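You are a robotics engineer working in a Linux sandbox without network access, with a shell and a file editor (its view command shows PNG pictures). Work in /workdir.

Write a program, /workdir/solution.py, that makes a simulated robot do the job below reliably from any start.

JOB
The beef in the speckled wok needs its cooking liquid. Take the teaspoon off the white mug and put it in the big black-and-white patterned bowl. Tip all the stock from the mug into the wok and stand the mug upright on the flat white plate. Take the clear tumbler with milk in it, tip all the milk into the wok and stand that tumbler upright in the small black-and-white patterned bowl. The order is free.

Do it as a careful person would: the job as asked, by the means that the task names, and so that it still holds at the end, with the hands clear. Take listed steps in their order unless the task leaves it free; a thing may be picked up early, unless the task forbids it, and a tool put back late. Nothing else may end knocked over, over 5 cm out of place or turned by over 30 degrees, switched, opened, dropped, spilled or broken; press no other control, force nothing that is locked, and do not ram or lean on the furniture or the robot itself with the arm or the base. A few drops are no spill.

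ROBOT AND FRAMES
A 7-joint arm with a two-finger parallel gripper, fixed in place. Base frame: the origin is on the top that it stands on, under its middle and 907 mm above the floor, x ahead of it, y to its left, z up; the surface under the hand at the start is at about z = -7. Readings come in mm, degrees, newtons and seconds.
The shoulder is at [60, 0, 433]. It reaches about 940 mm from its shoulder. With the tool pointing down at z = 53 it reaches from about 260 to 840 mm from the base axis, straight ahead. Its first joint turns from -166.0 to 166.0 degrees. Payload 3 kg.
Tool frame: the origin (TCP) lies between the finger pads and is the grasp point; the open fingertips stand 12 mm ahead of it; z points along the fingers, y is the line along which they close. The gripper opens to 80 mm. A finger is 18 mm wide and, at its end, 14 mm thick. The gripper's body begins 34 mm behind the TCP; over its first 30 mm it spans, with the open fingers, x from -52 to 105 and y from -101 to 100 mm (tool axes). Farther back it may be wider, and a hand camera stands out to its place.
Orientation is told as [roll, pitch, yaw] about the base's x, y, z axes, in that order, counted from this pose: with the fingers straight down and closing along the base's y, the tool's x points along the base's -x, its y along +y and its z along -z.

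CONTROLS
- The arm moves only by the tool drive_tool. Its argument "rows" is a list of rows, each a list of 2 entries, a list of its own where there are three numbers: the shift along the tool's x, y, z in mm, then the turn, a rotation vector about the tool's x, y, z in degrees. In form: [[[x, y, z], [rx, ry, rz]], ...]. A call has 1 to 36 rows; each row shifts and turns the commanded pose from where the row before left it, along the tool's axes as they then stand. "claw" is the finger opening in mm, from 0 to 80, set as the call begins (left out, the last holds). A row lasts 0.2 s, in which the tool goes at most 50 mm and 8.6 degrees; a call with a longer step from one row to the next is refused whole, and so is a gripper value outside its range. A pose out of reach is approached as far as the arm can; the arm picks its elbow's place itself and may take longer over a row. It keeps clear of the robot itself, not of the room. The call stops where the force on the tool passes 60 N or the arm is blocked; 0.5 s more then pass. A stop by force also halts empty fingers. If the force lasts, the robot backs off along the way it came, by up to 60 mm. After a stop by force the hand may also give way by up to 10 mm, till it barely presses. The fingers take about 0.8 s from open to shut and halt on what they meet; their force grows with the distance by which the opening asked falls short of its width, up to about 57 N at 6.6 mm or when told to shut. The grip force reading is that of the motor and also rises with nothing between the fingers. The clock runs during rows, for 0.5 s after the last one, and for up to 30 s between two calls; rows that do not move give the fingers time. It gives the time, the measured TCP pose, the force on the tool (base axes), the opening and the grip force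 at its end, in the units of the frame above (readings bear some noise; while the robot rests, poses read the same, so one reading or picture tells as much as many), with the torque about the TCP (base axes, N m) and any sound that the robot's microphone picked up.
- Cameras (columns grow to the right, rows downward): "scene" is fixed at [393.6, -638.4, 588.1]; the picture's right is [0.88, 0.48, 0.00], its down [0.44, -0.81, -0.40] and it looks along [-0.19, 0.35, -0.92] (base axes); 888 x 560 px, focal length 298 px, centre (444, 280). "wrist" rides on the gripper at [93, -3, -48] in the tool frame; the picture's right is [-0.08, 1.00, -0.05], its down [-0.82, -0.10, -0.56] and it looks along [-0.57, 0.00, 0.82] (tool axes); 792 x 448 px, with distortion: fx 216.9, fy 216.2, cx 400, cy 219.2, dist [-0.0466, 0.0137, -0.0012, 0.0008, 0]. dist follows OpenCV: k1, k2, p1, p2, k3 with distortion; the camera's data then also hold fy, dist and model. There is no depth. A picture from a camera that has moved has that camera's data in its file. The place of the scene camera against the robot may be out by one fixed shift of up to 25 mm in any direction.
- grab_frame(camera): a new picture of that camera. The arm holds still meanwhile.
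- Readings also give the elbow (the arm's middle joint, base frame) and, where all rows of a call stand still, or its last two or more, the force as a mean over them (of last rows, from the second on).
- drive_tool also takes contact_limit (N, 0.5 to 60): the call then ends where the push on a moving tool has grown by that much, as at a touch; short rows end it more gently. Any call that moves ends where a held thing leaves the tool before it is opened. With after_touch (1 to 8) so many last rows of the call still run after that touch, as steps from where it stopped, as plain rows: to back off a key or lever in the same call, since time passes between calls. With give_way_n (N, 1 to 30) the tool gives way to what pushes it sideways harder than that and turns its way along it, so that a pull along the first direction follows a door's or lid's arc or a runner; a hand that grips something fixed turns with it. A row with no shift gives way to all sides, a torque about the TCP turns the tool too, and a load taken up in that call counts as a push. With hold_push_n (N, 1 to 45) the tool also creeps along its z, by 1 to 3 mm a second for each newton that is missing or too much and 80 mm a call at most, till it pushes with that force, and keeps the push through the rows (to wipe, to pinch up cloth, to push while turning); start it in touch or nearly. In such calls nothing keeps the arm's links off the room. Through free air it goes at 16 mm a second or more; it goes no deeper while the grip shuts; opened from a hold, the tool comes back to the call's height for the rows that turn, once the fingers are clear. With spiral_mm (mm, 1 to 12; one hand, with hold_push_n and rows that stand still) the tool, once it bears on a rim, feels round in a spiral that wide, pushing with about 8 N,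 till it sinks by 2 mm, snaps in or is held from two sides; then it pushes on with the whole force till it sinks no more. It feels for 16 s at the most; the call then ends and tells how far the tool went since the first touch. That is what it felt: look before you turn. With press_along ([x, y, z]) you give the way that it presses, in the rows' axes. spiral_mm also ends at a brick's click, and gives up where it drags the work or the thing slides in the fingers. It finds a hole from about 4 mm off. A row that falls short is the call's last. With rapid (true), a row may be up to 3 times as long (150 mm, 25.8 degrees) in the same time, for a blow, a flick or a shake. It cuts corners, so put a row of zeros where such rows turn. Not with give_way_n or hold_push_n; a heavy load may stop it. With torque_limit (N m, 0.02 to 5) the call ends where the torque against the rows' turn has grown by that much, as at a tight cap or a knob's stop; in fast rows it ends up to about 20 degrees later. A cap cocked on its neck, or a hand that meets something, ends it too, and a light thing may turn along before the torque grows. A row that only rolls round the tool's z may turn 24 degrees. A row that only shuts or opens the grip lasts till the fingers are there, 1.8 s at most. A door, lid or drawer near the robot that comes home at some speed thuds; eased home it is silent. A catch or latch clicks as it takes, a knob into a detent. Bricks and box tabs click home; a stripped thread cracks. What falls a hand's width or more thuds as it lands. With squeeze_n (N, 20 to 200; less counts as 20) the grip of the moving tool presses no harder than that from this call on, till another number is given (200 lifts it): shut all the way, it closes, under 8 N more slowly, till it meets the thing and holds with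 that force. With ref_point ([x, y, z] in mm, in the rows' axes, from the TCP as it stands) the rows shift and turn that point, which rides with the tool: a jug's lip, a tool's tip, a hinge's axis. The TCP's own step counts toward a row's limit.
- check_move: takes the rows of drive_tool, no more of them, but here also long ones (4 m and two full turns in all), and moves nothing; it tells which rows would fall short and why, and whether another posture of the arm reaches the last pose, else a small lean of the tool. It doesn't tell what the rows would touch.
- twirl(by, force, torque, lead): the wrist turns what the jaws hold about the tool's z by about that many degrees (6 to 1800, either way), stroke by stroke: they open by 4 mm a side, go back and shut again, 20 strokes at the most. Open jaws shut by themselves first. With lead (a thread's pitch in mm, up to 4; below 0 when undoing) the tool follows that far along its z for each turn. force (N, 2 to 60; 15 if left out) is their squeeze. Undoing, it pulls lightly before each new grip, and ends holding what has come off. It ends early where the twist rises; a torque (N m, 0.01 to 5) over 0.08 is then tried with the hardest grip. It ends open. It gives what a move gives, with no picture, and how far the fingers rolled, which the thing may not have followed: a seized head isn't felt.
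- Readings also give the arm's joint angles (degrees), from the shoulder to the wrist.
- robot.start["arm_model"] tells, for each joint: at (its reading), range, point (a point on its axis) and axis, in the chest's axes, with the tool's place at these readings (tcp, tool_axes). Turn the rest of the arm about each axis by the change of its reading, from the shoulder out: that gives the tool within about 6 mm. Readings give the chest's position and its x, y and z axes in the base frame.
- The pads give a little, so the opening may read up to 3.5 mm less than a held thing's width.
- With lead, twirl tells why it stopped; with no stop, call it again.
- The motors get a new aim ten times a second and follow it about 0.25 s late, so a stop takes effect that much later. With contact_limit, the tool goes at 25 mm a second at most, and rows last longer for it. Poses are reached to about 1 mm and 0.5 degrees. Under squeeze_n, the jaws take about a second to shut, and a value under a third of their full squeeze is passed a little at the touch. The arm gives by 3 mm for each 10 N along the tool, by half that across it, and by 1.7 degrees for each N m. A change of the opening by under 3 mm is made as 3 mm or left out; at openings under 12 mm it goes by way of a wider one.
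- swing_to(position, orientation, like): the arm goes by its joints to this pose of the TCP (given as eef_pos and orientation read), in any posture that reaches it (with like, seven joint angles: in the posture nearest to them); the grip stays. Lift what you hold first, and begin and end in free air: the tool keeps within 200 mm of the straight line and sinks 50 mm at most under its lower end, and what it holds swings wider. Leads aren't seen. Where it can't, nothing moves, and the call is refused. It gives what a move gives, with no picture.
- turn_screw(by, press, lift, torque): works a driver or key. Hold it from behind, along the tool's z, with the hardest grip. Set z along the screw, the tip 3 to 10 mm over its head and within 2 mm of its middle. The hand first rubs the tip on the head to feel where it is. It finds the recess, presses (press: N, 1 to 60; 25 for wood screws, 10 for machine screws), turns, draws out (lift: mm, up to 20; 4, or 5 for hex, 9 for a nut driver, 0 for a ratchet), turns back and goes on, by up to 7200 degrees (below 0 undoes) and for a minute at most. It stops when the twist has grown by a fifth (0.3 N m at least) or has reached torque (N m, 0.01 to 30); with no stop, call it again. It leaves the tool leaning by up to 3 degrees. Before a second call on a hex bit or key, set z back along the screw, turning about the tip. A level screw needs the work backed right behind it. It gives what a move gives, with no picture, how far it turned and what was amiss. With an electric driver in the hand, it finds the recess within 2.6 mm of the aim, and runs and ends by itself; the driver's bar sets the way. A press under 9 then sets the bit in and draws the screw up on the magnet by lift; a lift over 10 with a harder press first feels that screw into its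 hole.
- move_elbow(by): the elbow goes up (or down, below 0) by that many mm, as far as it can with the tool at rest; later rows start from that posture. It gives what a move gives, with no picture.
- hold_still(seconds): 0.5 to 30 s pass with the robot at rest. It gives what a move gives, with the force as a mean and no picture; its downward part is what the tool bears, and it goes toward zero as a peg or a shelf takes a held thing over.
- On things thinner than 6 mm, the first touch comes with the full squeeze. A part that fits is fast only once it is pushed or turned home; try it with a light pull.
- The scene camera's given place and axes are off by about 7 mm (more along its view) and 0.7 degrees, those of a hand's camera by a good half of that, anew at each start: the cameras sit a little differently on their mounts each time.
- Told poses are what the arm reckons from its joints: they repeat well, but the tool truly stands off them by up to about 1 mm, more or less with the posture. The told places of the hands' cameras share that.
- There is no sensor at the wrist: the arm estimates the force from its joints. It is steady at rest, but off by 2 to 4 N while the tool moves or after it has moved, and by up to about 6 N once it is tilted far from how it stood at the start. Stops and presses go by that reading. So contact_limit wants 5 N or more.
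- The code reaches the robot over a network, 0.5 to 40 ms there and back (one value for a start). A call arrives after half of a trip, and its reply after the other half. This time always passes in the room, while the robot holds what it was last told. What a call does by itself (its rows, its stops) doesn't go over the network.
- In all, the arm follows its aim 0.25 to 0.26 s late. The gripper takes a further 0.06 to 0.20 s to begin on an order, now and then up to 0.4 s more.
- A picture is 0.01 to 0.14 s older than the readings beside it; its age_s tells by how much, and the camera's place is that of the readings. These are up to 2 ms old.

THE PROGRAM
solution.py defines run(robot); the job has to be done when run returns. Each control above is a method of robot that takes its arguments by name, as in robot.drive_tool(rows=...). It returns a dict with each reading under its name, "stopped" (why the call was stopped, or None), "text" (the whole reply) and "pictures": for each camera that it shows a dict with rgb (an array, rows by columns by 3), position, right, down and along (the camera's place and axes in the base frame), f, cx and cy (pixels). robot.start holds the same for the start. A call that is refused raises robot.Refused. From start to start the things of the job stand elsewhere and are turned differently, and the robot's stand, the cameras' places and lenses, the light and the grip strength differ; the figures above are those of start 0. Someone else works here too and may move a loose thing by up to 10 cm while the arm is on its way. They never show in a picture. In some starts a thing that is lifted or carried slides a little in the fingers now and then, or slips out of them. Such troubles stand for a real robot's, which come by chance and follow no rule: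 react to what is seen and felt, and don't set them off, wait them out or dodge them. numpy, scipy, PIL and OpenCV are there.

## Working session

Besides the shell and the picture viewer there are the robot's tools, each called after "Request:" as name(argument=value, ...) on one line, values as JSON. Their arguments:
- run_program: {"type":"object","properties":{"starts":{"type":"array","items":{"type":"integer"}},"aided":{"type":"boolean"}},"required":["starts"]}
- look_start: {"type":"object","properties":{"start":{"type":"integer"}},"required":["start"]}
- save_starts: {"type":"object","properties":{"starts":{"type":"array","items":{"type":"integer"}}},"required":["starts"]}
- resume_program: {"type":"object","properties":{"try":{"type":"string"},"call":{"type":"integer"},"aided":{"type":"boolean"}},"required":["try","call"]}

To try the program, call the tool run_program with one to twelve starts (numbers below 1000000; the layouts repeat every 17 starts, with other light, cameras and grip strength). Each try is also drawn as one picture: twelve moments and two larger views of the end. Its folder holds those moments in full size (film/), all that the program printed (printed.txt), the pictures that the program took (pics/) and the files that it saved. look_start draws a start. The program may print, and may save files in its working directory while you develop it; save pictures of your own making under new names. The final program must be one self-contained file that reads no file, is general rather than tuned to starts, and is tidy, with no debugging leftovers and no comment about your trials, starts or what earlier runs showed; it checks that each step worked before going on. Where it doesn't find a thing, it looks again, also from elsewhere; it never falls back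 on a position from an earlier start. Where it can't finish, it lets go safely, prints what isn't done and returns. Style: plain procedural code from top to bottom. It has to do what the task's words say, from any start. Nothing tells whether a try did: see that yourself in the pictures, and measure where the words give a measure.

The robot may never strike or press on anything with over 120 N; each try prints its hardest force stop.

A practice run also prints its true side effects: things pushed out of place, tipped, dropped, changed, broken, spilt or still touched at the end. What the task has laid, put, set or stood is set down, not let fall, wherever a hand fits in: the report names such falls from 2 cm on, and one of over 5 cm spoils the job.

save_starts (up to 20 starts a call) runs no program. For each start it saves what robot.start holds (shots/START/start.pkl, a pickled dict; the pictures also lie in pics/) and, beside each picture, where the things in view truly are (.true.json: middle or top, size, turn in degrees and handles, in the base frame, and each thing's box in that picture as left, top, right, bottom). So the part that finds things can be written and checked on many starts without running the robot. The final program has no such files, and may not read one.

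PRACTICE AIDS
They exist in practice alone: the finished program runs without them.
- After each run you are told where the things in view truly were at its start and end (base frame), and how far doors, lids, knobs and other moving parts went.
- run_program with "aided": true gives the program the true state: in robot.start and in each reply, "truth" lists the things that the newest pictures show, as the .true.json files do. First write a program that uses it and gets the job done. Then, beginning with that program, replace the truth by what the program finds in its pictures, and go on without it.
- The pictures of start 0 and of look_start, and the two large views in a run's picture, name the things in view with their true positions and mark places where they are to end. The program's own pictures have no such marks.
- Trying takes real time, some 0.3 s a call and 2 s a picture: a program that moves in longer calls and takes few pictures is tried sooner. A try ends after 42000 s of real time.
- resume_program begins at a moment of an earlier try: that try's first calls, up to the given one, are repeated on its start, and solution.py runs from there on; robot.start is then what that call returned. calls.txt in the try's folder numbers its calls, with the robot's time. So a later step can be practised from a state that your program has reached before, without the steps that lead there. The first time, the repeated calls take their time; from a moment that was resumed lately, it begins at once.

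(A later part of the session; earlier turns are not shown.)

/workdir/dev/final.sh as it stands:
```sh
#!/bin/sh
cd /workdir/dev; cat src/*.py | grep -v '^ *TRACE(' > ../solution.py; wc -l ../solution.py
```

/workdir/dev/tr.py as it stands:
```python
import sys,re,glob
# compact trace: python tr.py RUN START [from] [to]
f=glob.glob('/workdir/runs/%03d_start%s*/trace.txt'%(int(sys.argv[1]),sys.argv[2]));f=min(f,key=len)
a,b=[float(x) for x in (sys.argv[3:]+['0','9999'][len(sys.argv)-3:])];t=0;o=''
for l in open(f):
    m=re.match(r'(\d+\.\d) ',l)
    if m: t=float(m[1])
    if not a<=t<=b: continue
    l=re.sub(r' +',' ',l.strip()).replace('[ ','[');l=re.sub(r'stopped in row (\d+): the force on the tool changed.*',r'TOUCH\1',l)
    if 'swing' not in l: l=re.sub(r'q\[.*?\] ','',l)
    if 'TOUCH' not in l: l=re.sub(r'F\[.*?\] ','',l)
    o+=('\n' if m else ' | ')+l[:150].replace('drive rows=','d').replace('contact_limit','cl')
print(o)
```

Request:
run_program(starts=[52,59], aided=true)

```text
start 52: the program ran to its end; ended at 156 s after 94 calls; force stops 0; side effects: none; picture: runs/049_start52/film.png
truly, at the start (base frame, mm): teaspoon middle [787.0, 172.0, 92.0], turned -135.0 degrees; serving bowl middle [697.0, 581.0, 33.0], turned 101.0 degrees; mug middle [774.0, 159.0, 38.0], turned -135.0 degrees; speckled wok middle [585.0, -29.0, 49.0], turned 168.0 degrees; side plate middle [814.0, 349.0, 1.0], turned -121.0 degrees; tumbler middle [650.0, 251.0, 37.0], turned -139.0 degrees; cereal bowl middle [420.0, 344.0, 20.0], turned -32.0 degrees
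truly, at the end (base frame, mm): teaspoon middle [678.0, 581.0, 18.0], turned -179.0 degrees; serving bowl middle [697.0, 581.0, 33.0], turned 101.0 degrees; mug middle [804.0, 335.0, 45.0], turned -125.0 degrees; speckled wok middle [585.0, -29.0, 49.0], turned 168.0 degrees; side plate middle [814.0, 349.0, 1.0], turned -121.0 degrees; tumbler middle [419.0, 347.0, 50.0], turned -166.0 degrees; cereal bowl middle [419.0, 347.0, 20.0], turned -32.0 degrees; left zone key middle [472.0, 45.0, -4.0], slid to -0.0 (shut 0.0, open 2.0); top hob unit pan drawer middle [412.0, 179.0, -131.0], slid to 0.0 (shut 0.0, open 475.0); minus key middle [398.0, -14.0, -4.0], slid to -0.0 (shut 0.0, open 2.0)
truly, parts that move: top hob unit pan drawer slides from 0 (shut) to 475 (open) mm: 0 at the start, 0 to 0 on the way, 0 at the end; left zone key slides from 0 (shut) to 2 (open) mm: -0 at the start, -0 to -0 on the way, -0 at the end; minus key slides from 0 (shut) to 2 (open) mm: -0 at the start, -0 to -0 on the way, -0 at the end; top left unit drawer slides from 0 (shut) to 475 (open) mm: 0 at the start, 0 to 0 on the way, 0 at the end; plus key slides from 0 (shut) to 2 (open) mm: -0 at the start, -0 to -0 on the way, -0 at the end

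start 59: the program ran to its end; ended at 182 s after 111 calls; force stops 0; side effects: none; picture: runs/049_start59/film.png
truly, at the start (base frame, mm): teaspoon middle [732.0, -311.0, 93.0], turned -168.0 degrees; serving bowl middle [904.0, 43.0, 35.0], turned -82.0 degrees; mug middle [715.0, -315.0, 40.0], turned -168.0 degrees; speckled wok middle [415.0, -336.0, 50.0], turned 122.0 degrees; side plate middle [837.0, -177.0, 2.0], turned -163.0 degrees; tumbler middle [679.0, -162.0, 38.0], turned 173.0 degrees; cereal bowl middle [473.0, 34.0, 21.0], turned 171.0 degrees; minus key middle [310.0, -218.0, -3.0], slid to -0.0 (shut 0.0, open 2.0); left zone key middle [405.0, -219.0, -3.0], slid to -0.0 (shut 0.0, open 2.0); shallot slice middle [374.0, -355.0, 23.0], turned -135.0 degrees; garlic slice middle [412.0, -352.0, 25.0], turned -127.0 degrees; beef chunk middle [393.0, -348.0, 19.0], turned 170.0 degrees; plus key middle [260.0, -217.0, -3.0], slid to -0.0 (shut 0.0, open 2.0); beef chunk middle [439.0, -336.0, 16.0], turned -176.0 degrees; beef chunk middle [382.0, -367.0, 19.0], turned -155.0 degrees; shallot slice middle [398.0, -379.0, 25.0], turned -129.0 degrees
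truly, at the end (base frame, mm): teaspoon middle [887.0, 37.0, 20.0], turned -162.0 degrees; serving bowl middle [904.0, 43.0, 35.0], turned -82.0 degrees; mug middle [820.0, -182.0, 46.0], turned -164.0 degrees; speckled wok middle [415.0, -336.0, 50.0], turned 122.0 degrees; side plate middle [837.0, -177.0, 2.0], turned -163.0 degrees; tumbler middle [475.0, 36.0, 51.0], turned 146.0 degrees; cereal bowl middle [475.0, 36.0, 21.0], turned 171.0 degrees; left zone key middle [405.0, -219.0, -3.0], slid to -0.0 (shut 0.0, open 2.0); top hob unit pan drawer middle [444.0, -78.0, -130.0], slid to 0.0 (shut 0.0, open 475.0); minus key middle [310.0, -218.0, -3.0], slid to -0.0 (shut 0.0, open 2.0)
truly, parts that move: minus key slides from 0 (shut) to 2 (open) mm: -0 at the start, -0 to -0 on the way, -0 at the end; left zone key slides from 0 (shut) to 2 (open) mm: -0 at the start, -0 to -0 on the way, -0 at the end; plus key slides from 0 (shut) to 2 (open) mm: -0 at the start, -0 to -0 on the way, -0 at the end; top hob unit pan drawer slides from 0 (shut) to 475 (open) mm: 0 at the start, 0 to 0 on the way, 0 at the end; top left unit drawer slides from 0 (shut) to 475 (open) mm: 0 at the start, 0 to 0 on the way, 0 at the end; right zone key slides from 0 (shut) to 2 (open) mm: -0 at the start, -0 to -0 on the way, -0 at the end
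```

```bash
cd /workdir/dev; cat ../runs/049_*/printed.txt; python tr.py 49 52 98 135 | cut -c1-170; python tr.py 49 59 95 160 | cut -c1-170; ./final.sh; cp ../solution.py final_v3.py; awk 'length>120' ../solution.py; grep -nE "TRACE|truth|open\(|pickle" ../solution.py; python -m pyflakes ../solution.py 2>/dev/null
```

```text
98.3 d2 claw=24.8 [442.9 373.2 79.2] op 24.7/0.1
100.2 d6 [418.9 398.2 147. ] op 24.7/0.2 | pic 17 | glare [0.0] | rim tumbler 0 [417.8 346.9 94.2] 1.013 0.74 | rim small bowl 0 [418.1 348.7 47.3] 1.017 0.73 | offset [-
103.9 d12 [737. 155. 138.8] op 24.7/0.0 | pic 18 | glare [0.0] | rim mug 0 [787.5 173.1 85.4] 1.002 0.67
105.5 d4 claw=32 [771.6 141.6 109.4] op 31.7/0.0
107.6 d2 cl=8 [771.7 141.5 68. ] op 31.7/0.1 | pic 19 | glare [0.0] | rim mug 0 [785.9 170.7 85.4] 0.989 0.55
109.1 d2 claw=0 [771.6 141.3 68.8] op 11.0/51.6 | TRUE mug [776 163 40 -144 2]
110.4 d4 [770.7 141.5 93. ] op 10.1/51.8 | TRUE mug [773 159 62 -148 9] | pic 20 | glare [0.02] | in hand 0.58 [5.3 0.9 0.9] [-7.5 1.5]
112.3 d5 [772.6 142.3 187.6] op 10.1/52.4 | TRUE mug [777 163 159 -148 2] | best 0 of 28 ease 25 cost [0. 0.] None
115.8 d15 [650.2 42. 189. ] op 10.1/51.5 | TRUE mug [669 33 160 109 2] | pic 21 | glare [0.0] | in hand 0.61 [-0. -0.1 0.6] [-1.4 1. ] | rim wok 0 [675.1 -46.7 83.1] 1.00
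117.2 move_ by=-55.0 [650.1 42.6 188.7] op 10.1/52.1 [237.1, 272.9, 457.9] | best 0 of 28 ease 12 cost [0. 0.] None
120.4 d13 [701. 34.9 224.2] op 10.1/51.7 | TRUE mug [722 40 196 68 55] | pic 22 | glare [0.0] | in hand 0.66 [0.1 -0.1 0.8] [-0.1 0.1] | best 0 of 28 ease -10 cost [0. 0.
125.1 d19 [672.6 -13. 217.1] op 10.1/52.4 | TRUE mug [708 -8 213 -157 110]
127.6 hold_ seconds=2 [672.6 -13.2 217. ] op 10.1/51.9 | pic 23 | glare [0.01] | in hand 0.63 [-0.7 -0. -0.7] [0.6 -0.5] | best 0 of 28 ease 0 cost [0. 0.] None
130.1 d8 [646.6 -26.8 241.3] op 10.1/52.2 | TRUE mug [681 -25 251 -156 135]
132.6 hold_ seconds=2 [646.7 -26.8 241.6] op 10.1/52.3 | pic 24 | glare [0.0] | in hand 0.66 [0.2 0.1 0.3] [0.1 -0.3] | best 0 of 28 ease -13 cost [0. 0.] None

96.5 hold_ seconds=2 [462.4 -409.4 236.8] op 4.4/35.1 | pic 18 | glare [0.02] | in hand 0.64 [-0.2 0. 0.3] [-0.6 0.1] | best 0 of 28 ease -2 cost [0. 0.] None
102.6 d22 [546.4 -348.7 190.4] op 4.4/35.4 | TRUE tumbler [512 -353 160 146 2]
104.2 move_ by=159.20000000000005 [546.6 -349.9 190.3] op 4.4/34.6 [332.9, 51.0, 605.1] | TRUE tumbler [512 -355 160 146 2]
105.0 d1 [546.6 -349.8 190.2] op 4.4/35.8 | best 0 of 9 ease 17 cost 0 None
108.1 d13 [485.2 83. 188.4] op 4.4/34.5 | TRUE tumbler [451 78 158 146 2] | pic 19 | glare [0.0] | in hand 0.66 [-0.6 -0.1 1. ] [0.9 1.5] | rim small bowl 0 [474.3 34.7 4
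110.3 d7 [510.3 39.6 98. ] op 4.4/35.0 | TRUE tumbler [475 35 68 146 2] | pic 20 | glare [0.0] | in hand 0.61 [0.8 -0.1 -1. ] [0.7 -2.2] | rim small bowl 0 [474.3 33.5 49
111.6 d2 [510.3 39.9 92. ] op 4.4/35.0 | TRUE tumbler [475 36 63 146 1]
113.9 d15 cl=6 [510.4 40.4 80.2] F[1.6 -0.7 -0.6] op 4.4/34.9 TOUCH9 | TRUE tumbler [475 36 51 146 1] | TRUE cereal bowl [475 36 21 171 0]
115.3 d2 claw=24.4 [510.4 40.3 80.2] op 24.4/0.1
117.0 d6 [508.1 74.7 148.6] op 24.4/0.1 | pic 21 | glare [0.0] | rim tumbler 0 [474.7 36.4 95.3] 1.021 0.72 | rim small bowl 0 [476. 36.5 49.4] 0.998 0.70 | offset [-1.4 
121.6 d12 [682.3 -284.9 139.9] op 24.4/0.0 | pic 22 | glare [0.0] | rim mug 0 [733. -310.5 88.1] 0.985 0.67
123.9 d4 claw=32 [700.6 -326.6 111.9] op 32.4/0.1
126.2 d1 cl=8 [700.4 -326.1 81.8] F[-0.6 -1.1 2. ] op 32.4/0.0 TOUCH1 | TRUE mug [716 -312 40 -170 0] | pic 23 | glare [0.0] | rim mug 0 [734.3 -310.2 88.1] 0.987 0.56
128.5 d7 [681.3 -285.8 139.1] op 32.4/0.2 | best 2 of 10 ease 11 cost 0 [12.4 57. -33.1 97.2 39.3 15.1 -175.1]
130.5 swing [733.6 -258.8 139.6] q[14 58 -34 97 42 16 -177] op 32.4/0.0
131.2 d1 [733.7 -258.3 139.6] op 32.4/0.1 | pic 24 | glare [0.03] | rim mug 0 [735.4 -308.4 88.1] 0.996 0.70
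132.8 d4 claw=32 [759.7 -283.8 112.6] op 32.4/0.2
135.0 d2 cl=8 [760.5 -283.4 70.8] op 32.4/0.1 | pic 25 | glare [0.01] | rim mug 0 [736.2 -309.4 88.1] 0.982 0.49
136.6 d2 claw=0 [760.4 -283.6 70.5] op 6.0/35.3 | TRUE mug [718 -315 40 -167 0]
138.0 d4 [759.6 -282.5 96.8] op 6.0/35.0 | TRUE mug [718 -314 66 -167 0] | pic 26 | glare [0.06] | in hand 0.63 [3. -0.5 -0.6] [-0.2 0.1]
139.8 d5 [759.4 -282.8 188.1] op 6.0/35.4 | TRUE mug [718 -315 157 -166 0] | best 0 of 28 ease 18 cost [0. 0.] None
141.8 d7 [545.9 -348. 188.6] op 6.0/35.4 | TRUE mug [494 -346 158 154 0] | pic 27 | glare [0.01] | in hand 0.60 [-0.3 -0.3 0.7] [0.5 -0.5] | rim wok 0 [463. -412.7 81.9] 
143.7 move_ by=-145.89999999999998 [546.4 -347.8 189. ] op 6.0/34.8 [348.0, 153.1, 451.1] | best 0 of 28 ease 18 cost [0. 0.] None
146.9 d13 [532.4 -406.6 221.1] op 6.0/35.0 | TRUE mug [540 -372 172 98 55] | pic 28 | glare [0.01] | in hand 0.56 [0.1 -0.3 -0.1] [0.1 0. ] | best 0 of 28 ease 6 cost [0.
152.2 d22 [488. -400.6 214. ] op 6.0/35.2 | TRUE mug [497 -347 188 122 109]
154.7 hold_ seconds=2 [487.9 -400.6 214.4] op 6.0/35.1 | pic 29 | glare [0.08] | in hand 0.66 [0.3 0.2 0.2] [-0.7 -0.2] | best 7 of 28 ease 1 cost [10. 0.] None
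157.1 d8 [464.7 -410.4 238.9] op 6.0/34.6 | TRUE mug [479 -352 234 113 135]
159.6 hold_ seconds=2 [464.8 -410.3 238.6] op 6.0/34.8 | pic 30 | glare [0.02] | in hand 0.65 [-0.3 -0.1 -0.7] [-0.4 -0.2] | best 0 of 28 ease -2 cost [0. 0.] None
1204 ../solution.py
```

Request:
run_program(starts=[124,125,126,127,128,129,130,131,132,133,134,135])

```text
start 124: the program ran to its end; ended at 155 s after 97 calls; force stops 0; side effects: none; picture: runs/050_start124/film.png
truly, at the start (base frame, mm): teaspoon middle [317.0, -780.0, 95.0], turned 130.0 degrees; serving bowl middle [735.0, -593.0, 37.0], turned 136.0 degrees; mug middle [305.0, -766.0, 42.0], turned 130.0 degrees; speckled wok middle [90.0, -557.0, 52.0], turned 71.0 degrees; side plate middle [508.0, -751.0, 4.0], turned 135.0 degrees; tumbler middle [381.0, -619.0, 40.0], turned 137.0 degrees; cereal bowl middle [480.0, -361.0, 23.0], turned 92.0 degrees
truly, at the end (base frame, mm): teaspoon middle [727.0, -576.0, 21.0], turned 115.0 degrees; serving bowl middle [735.0, -593.0, 37.0], turned 136.0 degrees; mug middle [481.0, -735.0, 48.0], turned 160.0 degrees; speckled wok middle [90.0, -557.0, 52.0], turned 71.0 degrees; side plate middle [508.0, -751.0, 4.0], turned 135.0 degrees; tumbler middle [480.0, -360.0, 53.0], turned 167.0 degrees; cereal bowl middle [480.0, -360.0, 23.0], turned 92.0 degrees; measuring jug middle [688.0, -882.0, 67.0], turned 11.0 degrees; sweet soy bottle middle [418.0, -926.0, 86.0], turned -178.0 degrees; sunflower oil bottle middle [269.0, -889.0, 131.0], turned -177.0 degrees; lid middle [552.0, -963.0, 48.0], turned -176.0 degrees; beef chunk middle [156.0, -675.0, 27.0], turned 46.0 degrees; beef chunk middle [137.0, -615.0, 18.0], turned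 121.0 degrees; salt jar middle [552.0, -963.0, 23.0], turned -176.0 degrees
truly, parts that move: left zone key slides from 0 (shut) to 2 (open) mm: -0 at the start, -0 to -0 on the way, -0 at the end; minus key slides from 0 (shut) to 2 (open) mm: -0 at the start, -0 to -0 on the way, -0 at the end

start 125: the program ran to its end; ended at 153 s after 95 calls; force stops 0; side effects: none; picture: runs/050_start125/film.png
truly, at the start (base frame, mm): teaspoon middle [728.0, -385.0, 95.0], turned -174.0 degrees; serving bowl middle [832.0, -19.0, 37.0], turned -2.0 degrees; mug middle [710.0, -387.0, 42.0], turned -174.0 degrees; speckled wok middle [428.0, -392.0, 52.0], turned 118.0 degrees; side plate middle [886.0, -237.0, 4.0], turned 179.0 degrees; tumbler middle [683.0, -228.0, 40.0], turned 169.0 degrees; cereal bowl middle [540.0, 52.0, 23.0], turned -7.0 degrees; left zone key middle [415.0, -275.0, -1.0], slid to -0.0 (shut 0.0, open 2.0); minus key middle [320.0, -276.0, -1.0], slid to -0.0 (shut 0.0, open 2.0); plus key middle [270.0, -276.0, -1.0], slid to -0.0 (shut 0.0, open 2.0)
truly, at the end (base frame, mm): teaspoon middle [823.0, -34.0, 22.0], turned -122.0 degrees; serving bowl middle [832.0, -19.0, 37.0], turned -2.0 degrees; mug middle [860.0, -245.0, 48.0], turned -138.0 degrees; speckled wok middle [428.0, -392.0, 52.0], turned 118.0 degrees; side plate middle [886.0, -237.0, 4.0], turned 179.0 degrees; tumbler middle [543.0, 51.0, 53.0], turned 161.0 degrees; cereal bowl middle [543.0, 51.0, 23.0], turned -6.0 degrees; left zone key middle [415.0, -275.0, -1.0], slid to -0.0 (shut 0.0, open 2.0); top hob unit pan drawer middle [452.0, -134.0, -128.0], slid to 0.0 (shut 0.0, open 475.0); minus key middle [320.0, -276.0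, -1.0], slid to -0.0 (shut 0.0, open 2.0)
truly, parts that move: left zone key slides from 0 (shut) to 2 (open) mm: -0 at the start, -0 to -0 on the way, -0 at the end; minus key slides from 0 (shut) to 2 (open) mm: -0 at the start, -0 to -0 on the way, -0 at the end; plus key slides from 0 (shut) to 2 (open) mm: -0 at the start, -0 to -0 on the way, -0 at the end; top hob unit pan drawer slides from 0 (shut) to 475 (open) mm: 0 at the start, 0 to 0 on the way, 0 at the end; top left unit drawer slides from 0 (shut) to 475 (open) mm: 0 at the start, 0 to 0 on the way, 0 at the end

start 126: the program ran to its end; ended at 171 s after 104 calls; force stops 0; side effects: none; picture: runs/050_start126/film.png
truly, at the start (base frame, mm): teaspoon middle [753.0, -411.0, 92.0], turned -174.0 degrees; serving bowl middle [946.0, -61.0, 34.0], turned -125.0 degrees; mug middle [735.0, -413.0, 39.0], turned -174.0 degrees; speckled wok middle [458.0, -419.0, 49.0], turned 131.0 degrees; side plate middle [864.0, -282.0, 1.0], turned 166.0 degrees; tumbler middle [694.0, -250.0, 37.0], turned 160.0 degrees; cereal bowl middle [697.0, -5.0, 20.0], turned 76.0 degrees; right zone key middle [178.0, -264.0, -4.0], slid to -0.0 (shut 0.0, open 2.0); hob power key middle [84.0, -254.0, -4.0], slid to -0.0 (shut 0.0, open 2.0); plus key middle [273.0, -273.0, -4.0], slid to -0.0 (shut 0.0, open 2.0)
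truly, at the end (base frame, mm): teaspoon middle [929.0, -52.0, 19.0], turned 156.0 degrees; serving bowl middle [946.0, -61.0, 34.0], turned -125.0 degrees; mug middle [835.0, -285.0, 45.0], turned -142.0 degrees; speckled wok middle [458.0, -419.0, 49.0], turned 131.0 degrees; side plate middle [864.0, -282.0, 1.0], turned 166.0 degrees; tumbler middle [700.0, -5.0, 50.0], turned -153.0 degrees; cereal bowl middle [700.0, -5.0, 20.0], turned 76.0 degrees; left zone key middle [417.0, -287.0, -4.0], slid to -0.0 (shut 0.0, open 2.0); top hob unit pan drawer middle [468.0, -150.0, -131.0], slid to 0.0 (shut 0.0, open 475.0); minus key middle [322.0, -278.0, -4.0], slid to -0.0 (shut 0.0, open 2.0); beef chunk middle [482.0, -415.0, 15.0], turned -166.0 degrees; beef chunk middle [518.0, -426.0, 16.0], turned -128.0 degrees; beef chunk middle [498.0, -426.0, 16.0], turned -88.0 degrees
truly, parts that move: right zone key slides from 0 (shut) to 2 (open) mm: -0 at the start, -0 to -0 on the way, -0 at the end; hob power key slides from 0 (shut) to 2 (open) mm: -0 at the start, -0 to -0 on the way, -0 at the end; plus key slides from 0 (shut) to 2 (open) mm: -0 at the start, -0 to -0 on the way, -0 at the end; dial turns from 0 (shut) to 355 (open) degrees: 0 at the start, 0 to 0 on the way, 0 at the end; minus key slides from 0 (shut) to 2 (open) mm: -0 at the start, -0 to -0 on the way, -0 at the end; left zone key slides from 0 (shut) to 2 (open) mm: -0 at the start, -0 to -0 on the way, -0 at the end; top hob unit pan drawer slides from 0 (shut) to 475 (open) mm: 0 at the start, 0 to 0 on the way, 0 at the end; top left unit drawer slides from 0 (shut) to 475 (open) mm: 0 at the start, 0 to 0 on the way, 0 at the end

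start 127: the program ran to its end; ended at 147 s after 95 calls; force stops 0; side effects: none; picture: runs/050_start127/film.png
truly, at the start (base frame, mm): teaspoon middle [732.0, -311.0, 93.0], turned -168.0 degrees; serving bowl middle [904.0, 43.0, 35.0], turned -82.0 degrees; mug middle [715.0, -315.0, 40.0], turned -168.0 degrees; speckled wok middle [415.0, -336.0, 50.0], turned 122.0 degrees; side plate middle [837.0, -177.0, 2.0], turned -163.0 degrees; tumbler middle [679.0, -162.0, 38.0], turned 173.0 degrees; cereal bowl middle [473.0, 34.0, 21.0], turned 171.0 degrees
truly, at the end (base frame, mm): teaspoon middle [891.0, 55.0, 20.0], turned 138.0 degrees; serving bowl middle [904.0, 43.0, 35.0], turned -82.0 degrees; mug middle [820.0, -183.0, 46.0], turned -161.0 degrees; speckled wok middle [415.0, -336.0, 50.0], turned 122.0 degrees; side plate middle [837.0, -177.0, 2.0], turned -163.0 degrees; tumbler middle [473.0, 34.0, 51.0], turned 163.0 degrees; cereal bowl middle [473.0, 34.0, 21.0], turned 171.0 degrees; left zone key middle [405.0, -219.0, -3.0], slid to -0.0 (shut 0.0, open 2.0); top hob unit pan drawer middle [444.0, -78.0, -130.0], slid to 0.0 (shut 0.0, open 475.0); minus key middle [310.0, -217.0, -3.0], slid to -0.0 (shut 0.0, open 2.0); beef chunk middle [518.0, -357.0, 17.0], turned 166.0 degrees
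truly, parts that move: top hob unit pan drawer slides from 0 (shut) to 475 (open) mm: 0 at the start, 0 to 0 on the way, 0 at the end; left zone key slides from 0 (shut) to 2 (open) mm: -0 at the start, -0 to -0 on the way, -0 at the end; minus key slides from 0 (shut) to 2 (open) mm: -0 at the start, -0 to -0 on the way, -0 at the end; plus key slides from 0 (shut) to 2 (open) mm: -0 at the start, -0 to -0 on the way, -0 at the end; top left unit drawer slides from 0 (shut) to 475 (open) mm: 0 at the start, 0 to 0 on the way, 0 at the end; right zone key slides from 0 (shut) to 2 (open) mm: -0 at the start, -0 to -0 on the way, -0 at the end

start 128: the program ran to its end; ended at 144 s after 94 calls; force stops 0; side effects: none; picture: runs/050_start128/film.png
truly, at the start (base frame, mm): teaspoon middle [303.0, -729.0, 95.0], turned 133.0 degrees; serving bowl middle [693.0, -614.0, 36.0], turned 141.0 degrees; mug middle [291.0, -715.0, 41.0], turned 133.0 degrees; speckled wok middle [88.0, -562.0, 52.0], turned 79.0 degrees; side plate middle [484.0, -748.0, 4.0], turned 148.0 degrees; tumbler middle [382.0, -617.0, 40.0], turned 135.0 degrees; cereal bowl middle [445.0, -406.0, 23.0], turned -125.0 degrees
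truly, at the end (base frame, mm): teaspoon middle [676.0, -608.0, 22.0], turned 158.0 degrees; serving bowl middle [693.0, -614.0, 36.0], turned 141.0 degrees; mug middle [461.0, -732.0, 48.0], turned 164.0 degrees; speckled wok middle [88.0, -562.0, 52.0], turned 79.0 degrees; side plate middle [484.0, -748.0, 4.0], turned 148.0 degrees; tumbler middle [445.0, -407.0, 52.0], turned 105.0 degrees; cereal bowl middle [445.0, -407.0, 23.0], turned -125.0 degrees; left zone key middle [125.0, -448.0, -1.0], slid to -0.0 (shut 0.0, open 2.0); beef chunk middle [143.0, -612.0, 18.0], turned 130.0 degrees; beef chunk middle [170.0, -669.0, 27.0], turned 54.0 degrees; beef chunk middle [148.0, -647.0, 18.0], turned 123.0 degrees; beef chunk middle [120.0, -614.0, 18.0], turned -178.0 degrees; minus key middle [56.0, -383.0, -1.0], slid to -0.0 (shut 0.0, open 2.0); beef chunk middle [107.0, -598.0, 18.0], turned -141.0 degrees
truly, parts that move: left zone key slides from 0 (shut) to 2 (open) mm: -0 at the start, -0 to -0 on the way, -0 at the end; minus key slides from 0 (shut) to 2 (open) mm: -0 at the start, -0 to -0 on the way, -0 at the end

start 129: the program ran to its end; ended at 151 s after 95 calls; force stops 0; side effects: none; picture: runs/050_start129/film.png
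truly, at the start (base frame, mm): teaspoon middle [767.0, 213.0, 94.0], turned -149.0 degrees; serving bowl middle [676.0, 638.0, 35.0], turned -149.0 degrees; mug middle [752.0, 203.0, 40.0], turned -148.0 degrees; speckled wok middle [590.0, 5.0, 51.0], turned 176.0 degrees; side plate middle [764.0, 428.0, 3.0], turned -135.0 degrees; tumbler middle [633.0, 308.0, 39.0], turned -148.0 degrees; cereal bowl middle [510.0, 525.0, 22.0], turned -72.0 degrees
truly, at the end (base frame, mm): teaspoon middle [669.0, 621.0, 20.0], turned -112.0 degrees; serving bowl middle [676.0, 638.0, 35.0], turned -149.0 degrees; mug middle [754.0, 414.0, 46.0], turned -124.0 degrees; speckled wok middle [590.0, 5.0, 51.0], turned 176.0 degrees; side plate middle [764.0, 428.0, 3.0], turned -135.0 degrees; tumbler middle [510.0, 524.0, 51.0], turned -100.0 degrees; cereal bowl middle [510.0, 525.0, 22.0], turned -71.0 degrees; left zone key middle [467.0, 89.0, -2.0], slid to -0.0 (shut 0.0, open 2.0); top hob unit pan drawer middle [402.0, 220.0, -129.0], slid to 0.0 (shut 0.0, open 475.0); minus key middle [395.0, 26.0, -2.0], slid to -0.0 (shut 0.0, open 2.0)
truly, parts that move: minus key slides from 0 (shut) to 2 (open) mm: -0 at the start, -0 to -0 on the way, -0 at the end; left zone key slides from 0 (shut) to 2 (open) mm: -0 at the start, -0 to -0 on the way, -0 at the end; plus key slides from 0 (shut) to 2 (open) mm: -0 at the start, -0 to -0 on the way, -0 at the end; top hob unit pan drawer slides from 0 (shut) to 475 (open) mm: 0 at the start, 0 to 0 on the way, 0 at the end; right zone key slides from 0 (shut) to 2 (open) mm: -0 at the start, -0 to -0 on the way, -0 at the end; top left unit drawer slides from 0 (shut) to 475 (open) mm: 0 at the start, 0 to 0 on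 the way, 0 at the end; second left unit drawer slides from 0 (shut) to 475 (open) mm: 0 at the start, 0 to 0 on the way, 0 at the end

start 130: the program ran to its end; ended at 147 s after 94 calls; force stops 0; side effects: none; picture: runs/050_start130/film.png
truly, at the start (base frame, mm): teaspoon middle [349.0, -725.0, 92.0], turned 136.0 degrees; serving bowl middle [727.0, -528.0, 33.0], turned -135.0 degrees; mug middle [336.0, -712.0, 38.0], turned 137.0 degrees; speckled wok middle [83.0, -552.0, 49.0], turned 83.0 degrees; side plate middle [549.0, -704.0, 1.0], turned 143.0 degrees; tumbler middle [417.0, -591.0, 37.0], turned 154.0 degrees; cereal bowl middle [499.0, -384.0, 20.0], turned 50.0 degrees; right zone key middle [-30.0, -296.0, -4.0], slid to -0.0 (shut 0.0, open 2.0); plus key middle [44.0, -356.0, -4.0], slid to -0.0 (shut 0.0, open 2.0); minus key middle [82.0, -388.0, -4.0], slid to -0.0 (shut 0.0, open 2.0); hob power key middle [-103.0, -236.0, -4.0], slid to -0.0 (shut 0.0, open 2.0)
truly, at the end (base frame, mm): teaspoon middle [721.0, -510.0, 18.0], turned 104.0 degrees; serving bowl middle [727.0, -528.0, 33.0], turned -135.0 degrees; mug middle [524.0, -691.0, 45.0], turned 171.0 degrees; speckled wok middle [83.0, -552.0, 49.0], turned 83.0 degrees; side plate middle [549.0, -704.0, 1.0], turned 143.0 degrees; tumbler middle [498.0, -384.0, 49.0], turned -159.0 degrees; cereal bowl middle [498.0, -384.0, 20.0], turned 50.0 degrees; left zone key middle [156.0, -448.0, -4.0], slid to -0.0 (shut 0.0, open 2.0); top hob unit pan drawer middle [274.0, -362.0, -131.0], slid to 0.0 (shut 0.0, open 475.0); minus key middle [82.0, -388.0, -4.0], slid to -0.0 (shut 0.0, open 2.0)
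truly, parts that move: right zone key slides from 0 (shut) to 2 (open) mm: -0 at the start, -0 to -0 on the way, -0 at the end; plus key slides from 0 (shut) to 2 (open) mm: -0 at the start, -0 to -0 on the way, -0 at the end; minus key slides from 0 (shut) to 2 (open) mm: -0 at the start, -0 to -0 on the way, -0 at the end; hob power key slides from 0 (shut) to 2 (open) mm: -0 at the start, -0 to -0 on the way, -0 at the end; left zone key slides from 0 (shut) to 2 (open) mm: -0 at the start, -0 to -0 on the way, -0 at the end; top hob unit pan drawer slides from 0 (shut) to 475 (open) mm: 0 at the start, 0 to 0 on the way, 0 at the end; top left unit drawer slides from 0 (shut) to 475 (open) mm: 0 at the start, 0 to 0 on the way, 0 at the end

start 131: the program ran to its end; ended at 152 s after 97 calls; force stops 0; side effects: none; picture: runs/050_start131/film.png
truly, at the start (base frame, mm): teaspoon middle [688.0, -446.0, 94.0], turned 157.0 degrees; serving bowl middle [928.0, -83.0, 35.0], turned 68.0 degrees; mug middle [671.0, -439.0, 40.0], turned 157.0 degrees; speckled wok middle [386.0, -458.0, 51.0], turned 143.0 degrees; side plate middle [832.0, -328.0, 3.0], turned -170.0 degrees; tumbler middle [642.0, -274.0, 39.0], turned 168.0 degrees; cereal bowl middle [715.0, -101.0, 22.0], turned 64.0 degrees; right zone key middle [137.0, -281.0, -2.0], slid to -0.0 (shut 0.0, open 2.0); plus key middle [232.0, -291.0, -2.0], slid to -0.0 (shut 0.0, open 2.0); hob power key middle [43.0, -272.0, -2.0], slid to -0.0 (shut 0.0, open 2.0); minus key middle [282.0, -295.0, -2.0], slid to -0.0 (shut 0.0, open 2.0); left zone key middle [376.0, -305.0, -2.0], slid to -0.0 (shut 0.0, open 2.0); beef chunk middle [367.0, -499.0, 20.0], turned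 -134.0 degrees; shallot slice middle [385.0, -505.0, 25.0], turned -108.0 degrees
truly, at the end (base frame, mm): teaspoon middle [912.0, -74.0, 21.0], turned 155.0 degrees; serving bowl middle [928.0, -83.0, 35.0], turned 68.0 degrees; mug middle [814.0, -332.0, 46.0], turned -170.0 degrees; speckled wok middle [386.0, -458.0, 51.0], turned 143.0 degrees; side plate middle [832.0, -328.0, 3.0], turned -170.0 degrees; tumbler middle [717.0, -102.0, 51.0], turned -180.0 degrees; cereal bowl middle [717.0, -102.0, 22.0], turned 63.0 degrees; measuring jug middle [1049.0, -290.0, 65.0], turned 49.0 degrees; sweet soy bottle middle [815.0, -506.0, 84.0], turned 134.0 degrees; lid middle [931.0, -480.0, 47.0], turned 116.0 degrees; lid middle [715.0, -593.0, 260.0], turned -137.0 degrees; salt jar middle [931.0, -480.0, 22.0], turned 116.0 degrees; sunflower oil bottle middle [715.0, -593.0, 129.0], turned -137.0 degrees; garlic slice middle [501.0, -483.0, 26.0], turned 134.0 degrees
truly, parts that move: right zone key slides from 0 (shut) to 2 (open) mm: -0 at the start, -0 to -0 on the way, -0 at the end; plus key slides from 0 (shut) to 2 (open) mm: -0 at the start, -0 to -0 on the way, -0 at the end; hob power key slides from 0 (shut) to 2 (open) mm: -0 at the start, -0 to -0 on the way, -0 at the end; minus key slides from 0 (shut) to 2 (open) mm: -0 at the start, -0 to -0 on the way, -0 at the end; left zone key slides from 0 (shut) to 2 (open) mm: -0 at the start, -0 to -0 on the way, -0 at the end; dial turns from 0 (shut) to 355 (open) degrees: 0 at the start, 0 to 0 on the way, 0 at the end; top hob unit pan drawer slides from 0 (shut) to 475 (open) mm: 0 at the start, 0 to 0 on the way, 0 at the end; top left unit drawer slides from 0 (shut) to 475 (open)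 mm: 0 at the start, 0 to 0 on the way, 0 at the end

start 132: the program ran to its end; ended at 160 s after 100 calls; force stops 0; side effects: none; picture: runs/050_start132/film.png
truly, at the start (base frame, mm): teaspoon middle [262.0, -794.0, 101.0], turned 153.0 degrees; serving bowl middle [686.0, -640.0, 42.0], turned 133.0 degrees; mug middle [246.0, -785.0, 47.0], turned 153.0 degrees; speckled wok middle [33.0, -575.0, 58.0], turned 78.0 degrees; side plate middle [448.0, -758.0, 10.0], turned 140.0 degrees; tumbler middle [345.0, -631.0, 46.0], turned 144.0 degrees; cereal bowl middle [458.0, -434.0, 29.0], turned 119.0 degrees; left zone key middle [108.0, -470.0, 5.0], slid to -0.0 (shut 0.0, open 2.0)
truly, at the end (base frame, mm): teaspoon middle [681.0, -622.0, 27.0], turned 115.0 degrees; serving bowl middle [686.0, -640.0, 42.0], turned 133.0 degrees; mug middle [427.0, -753.0, 53.0], turned 168.0 degrees; speckled wok middle [33.0, -575.0, 58.0], turned 78.0 degrees; side plate middle [448.0, -758.0, 10.0], turned 140.0 degrees; tumbler middle [458.0, -435.0, 58.0], turned -173.0 degrees; cereal bowl middle [458.0, -435.0, 29.0], turned 119.0 degrees; left zone key middle [108.0, -470.0, 5.0], slid to -0.0 (shut 0.0, open 2.0); minus key middle [41.0, -403.0, 5.0], slid to -0.0 (shut 0.0, open 2.0)
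truly, parts that move: left zone key slides from 0 (shut) to 2 (open) mm: -0 at the start, -0 to -0 on the way, -0 at the end; minus key slides from 0 (shut) to 2 (open) mm: -0 at the start, -0 to -0 on the way, -0 at the end; plus key slides from 0 (shut) to 2 (open) mm: -0 at the start, -0 to -0 on the way, -0 at the end

start 133: the program ran to its end; ended at 157 s after 103 calls; force stops 0; side effects: none; picture: runs/050_start133/film.png
truly, at the start (base frame, mm): teaspoon middle [646.0, -455.0, 94.0], turned -168.0 degrees; serving bowl middle [944.0, -101.0, 36.0], turned 155.0 degrees; mug middle [628.0, -459.0, 41.0], turned -168.0 degrees; speckled wok middle [366.0, -447.0, 51.0], turned 122.0 degrees; side plate middle [815.0, -318.0, 3.0], turned 166.0 degrees; tumbler middle [615.0, -310.0, 39.0], turned 179.0 degrees; cereal bowl middle [550.0, -50.0, 22.0], turned -82.0 degrees; left zone key middle [347.0, -303.0, -2.0], slid to -0.0 (shut 0.0, open 2.0); minus key middle [253.0, -292.0, -2.0], slid to -0.0 (shut 0.0, open 2.0)
truly, at the end (base frame, mm): teaspoon middle [927.0, -94.0, 21.0], turned 156.0 degrees; serving bowl middle [944.0, -101.0, 36.0], turned 155.0 degrees; mug middle [800.0, -326.0, 47.0], turned -150.0 degrees; speckled wok middle [366.0, -447.0, 51.0], turned 122.0 degrees; side plate middle [815.0, -318.0, 3.0], turned 166.0 degrees; tumbler middle [550.0, -50.0, 52.0], turned 154.0 degrees; cereal bowl middle [550.0, -49.0, 22.0], turned -82.0 degrees; left zone key middle [347.0, -303.0, -2.0], slid to -0.0 (shut 0.0, open 2.0); top hob unit pan drawer middle [401.0, -167.0, -129.0], slid to 0.0 (shut 0.0, open 475.0); minus key middle [253.0, -292.0, -2.0], slid to -0.0 (shut 0.0, open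 2.0)
truly, parts that move: left zone key slides from 0 (shut) to 2 (open) mm: -0 at the start, -0 to -0 on the way, -0 at the end; minus key slides from 0 (shut) to 2 (open) mm: -0 at the start, -0 to -0 on the way, -0 at the end; plus key slides from 0 (shut) to 2 (open) mm: -0 at the start, -0 to -0 on the way, -0 at the end; right zone key slides from 0 (shut) to 2 (open) mm: -0 at the start, -0 to -0 on the way, -0 at the end; top hob unit pan drawer slides from 0 (shut) to 475 (open) mm: 0 at the start, 0 to 0 on the way, 0 at the end; top left unit drawer slides from 0 (shut) to 475 (open) mm: 0 at the start, 0 to 0 on the way, 0 at the end; second left unit drawer slides from 0 (shut) to 475 (open) mm: 0 at the start, 0 to 0 on the way, 0 at the end

start 134: the program ran to its end; ended at 148 s after 93 calls; force stops 0; side effects: none; picture: runs/050_start134/film.png
truly, at the start (base frame, mm): teaspoon middle [685.0, -423.0, 98.0], turned 174.0 degrees; serving bowl middle [913.0, -70.0, 40.0], turned 156.0 degrees; mug middle [667.0, -421.0, 45.0], turned 174.0 degrees; speckled wok middle [409.0, -403.0, 55.0], turned 118.0 degrees; side plate middle [841.0, -301.0, 7.0], turned 179.0 degrees; tumbler middle [644.0, -265.0, 43.0], turned 160.0 degrees; cereal bowl middle [673.0, 2.0, 26.0], turned -139.0 degrees
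truly, at the end (base frame, mm): teaspoon middle [900.0, -57.0, 25.0], turned 138.0 degrees; serving bowl middle [913.0, -70.0, 40.0], turned 156.0 degrees; mug middle [824.0, -310.0, 51.0], turned -150.0 degrees; speckled wok middle [409.0, -403.0, 55.0], turned 118.0 degrees; side plate middle [841.0, -301.0, 7.0], turned 179.0 degrees; tumbler middle [673.0, 2.0, 56.0], turned -143.0 degrees; cereal bowl middle [672.0, 2.0, 26.0], turned -139.0 degrees; left zone key middle [383.0, -280.0, 2.0], slid to -0.0 (shut 0.0, open 2.0); top hob unit pan drawer middle [433.0, -143.0, -125.0], slid to 0.0 (shut 0.0, open 475.0); minus key middle [288.0, -271.0, 2.0], slid to -0.0 (shut 0.0, open 2.0); beef chunk middle [466.0, -425.0, 22.0], turned -140.0 degrees; beef chunk middle [446.0, -419.0, 22.0], turned -102.0 degrees
truly, parts that move: top hob unit pan drawer slides from 0 (shut) to 475 (open) mm: 0 at the start, 0 to 0 on the way, 0 at the end; left zone key slides from 0 (shut) to 2 (open) mm: -0 at the start, -0 to -0 on the way, -0 at the end; minus key slides from 0 (shut) to 2 (open) mm: -0 at the start, -0 to -0 on the way, -0 at the end; top left unit drawer slides from 0 (shut) to 475 (open) mm: 0 at the start, 0 to 0 on the way, 0 at the end; plus key slides from 0 (shut) to 2 (open) mm: -0 at the start, -0 to -0 on the way, -0 at the end

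start 135: the program ran to its end; ended at 161 s after 101 calls; force stops 0; side effects: none; picture: runs/050_start135/film.png
truly, at the start (base frame, mm): teaspoon middle [312.0, -777.0, 98.0], turned 133.0 degrees; serving bowl middle [713.0, -593.0, 40.0], turned 136.0 degrees; mug middle [300.0, -763.0, 45.0], turned 133.0 degrees; speckled wok middle [72.0, -573.0, 55.0], turned 74.0 degrees; side plate middle [502.0, -722.0, 7.0], turned 156.0 degrees; tumbler middle [401.0, -600.0, 43.0], turned 144.0 degrees; cereal bowl middle [448.0, -348.0, 26.0], turned -34.0 degrees
truly, at the end (base frame, mm): teaspoon middle [707.0, -575.0, 25.0], turned 117.0 degrees; serving bowl middle [713.0, -593.0, 40.0], turned 136.0 degrees; mug middle [486.0, -711.0, 51.0], turned 147.0 degrees; speckled wok middle [72.0, -573.0, 55.0], turned 74.0 degrees; side plate middle [502.0, -722.0, 7.0], turned 156.0 degrees; tumbler middle [449.0, -348.0, 56.0], turned 114.0 degrees; cereal bowl middle [449.0, -348.0, 26.0], turned -34.0 degrees; left zone key middle [141.0, -462.0, 2.0], slid to -0.0 (shut 0.0, open 2.0); top hob unit pan drawer middle [261.0, -379.0, -125.0], slid to 0.0 (shut 0.0, open 475.0); minus key middle [69.0, -400.0, 2.0], slid to -0.0 (shut 0.0, open 2.0)
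truly, parts that move: left zone key slides from 0 (shut) to 2 (open) mm: -0 at the start, -0 to -0 on the way, -0 at the end; top hob unit pan drawer slides from 0 (shut) to 475 (open) mm: 0 at the start, 0 to 0 on the way, 0 at the end; minus key slides from 0 (shut) to 2 (open) mm: -0 at the start, -0 to -0 on the way, -0 at the end; top left unit drawer slides from 0 (shut) to 475 (open) mm: 0 at the start, 0 to 0 on the way, 0 at the end; plus key slides from 0 (shut) to 2 (open) mm: -0 at the start, -0 to -0 on the way, -0 at the end
```

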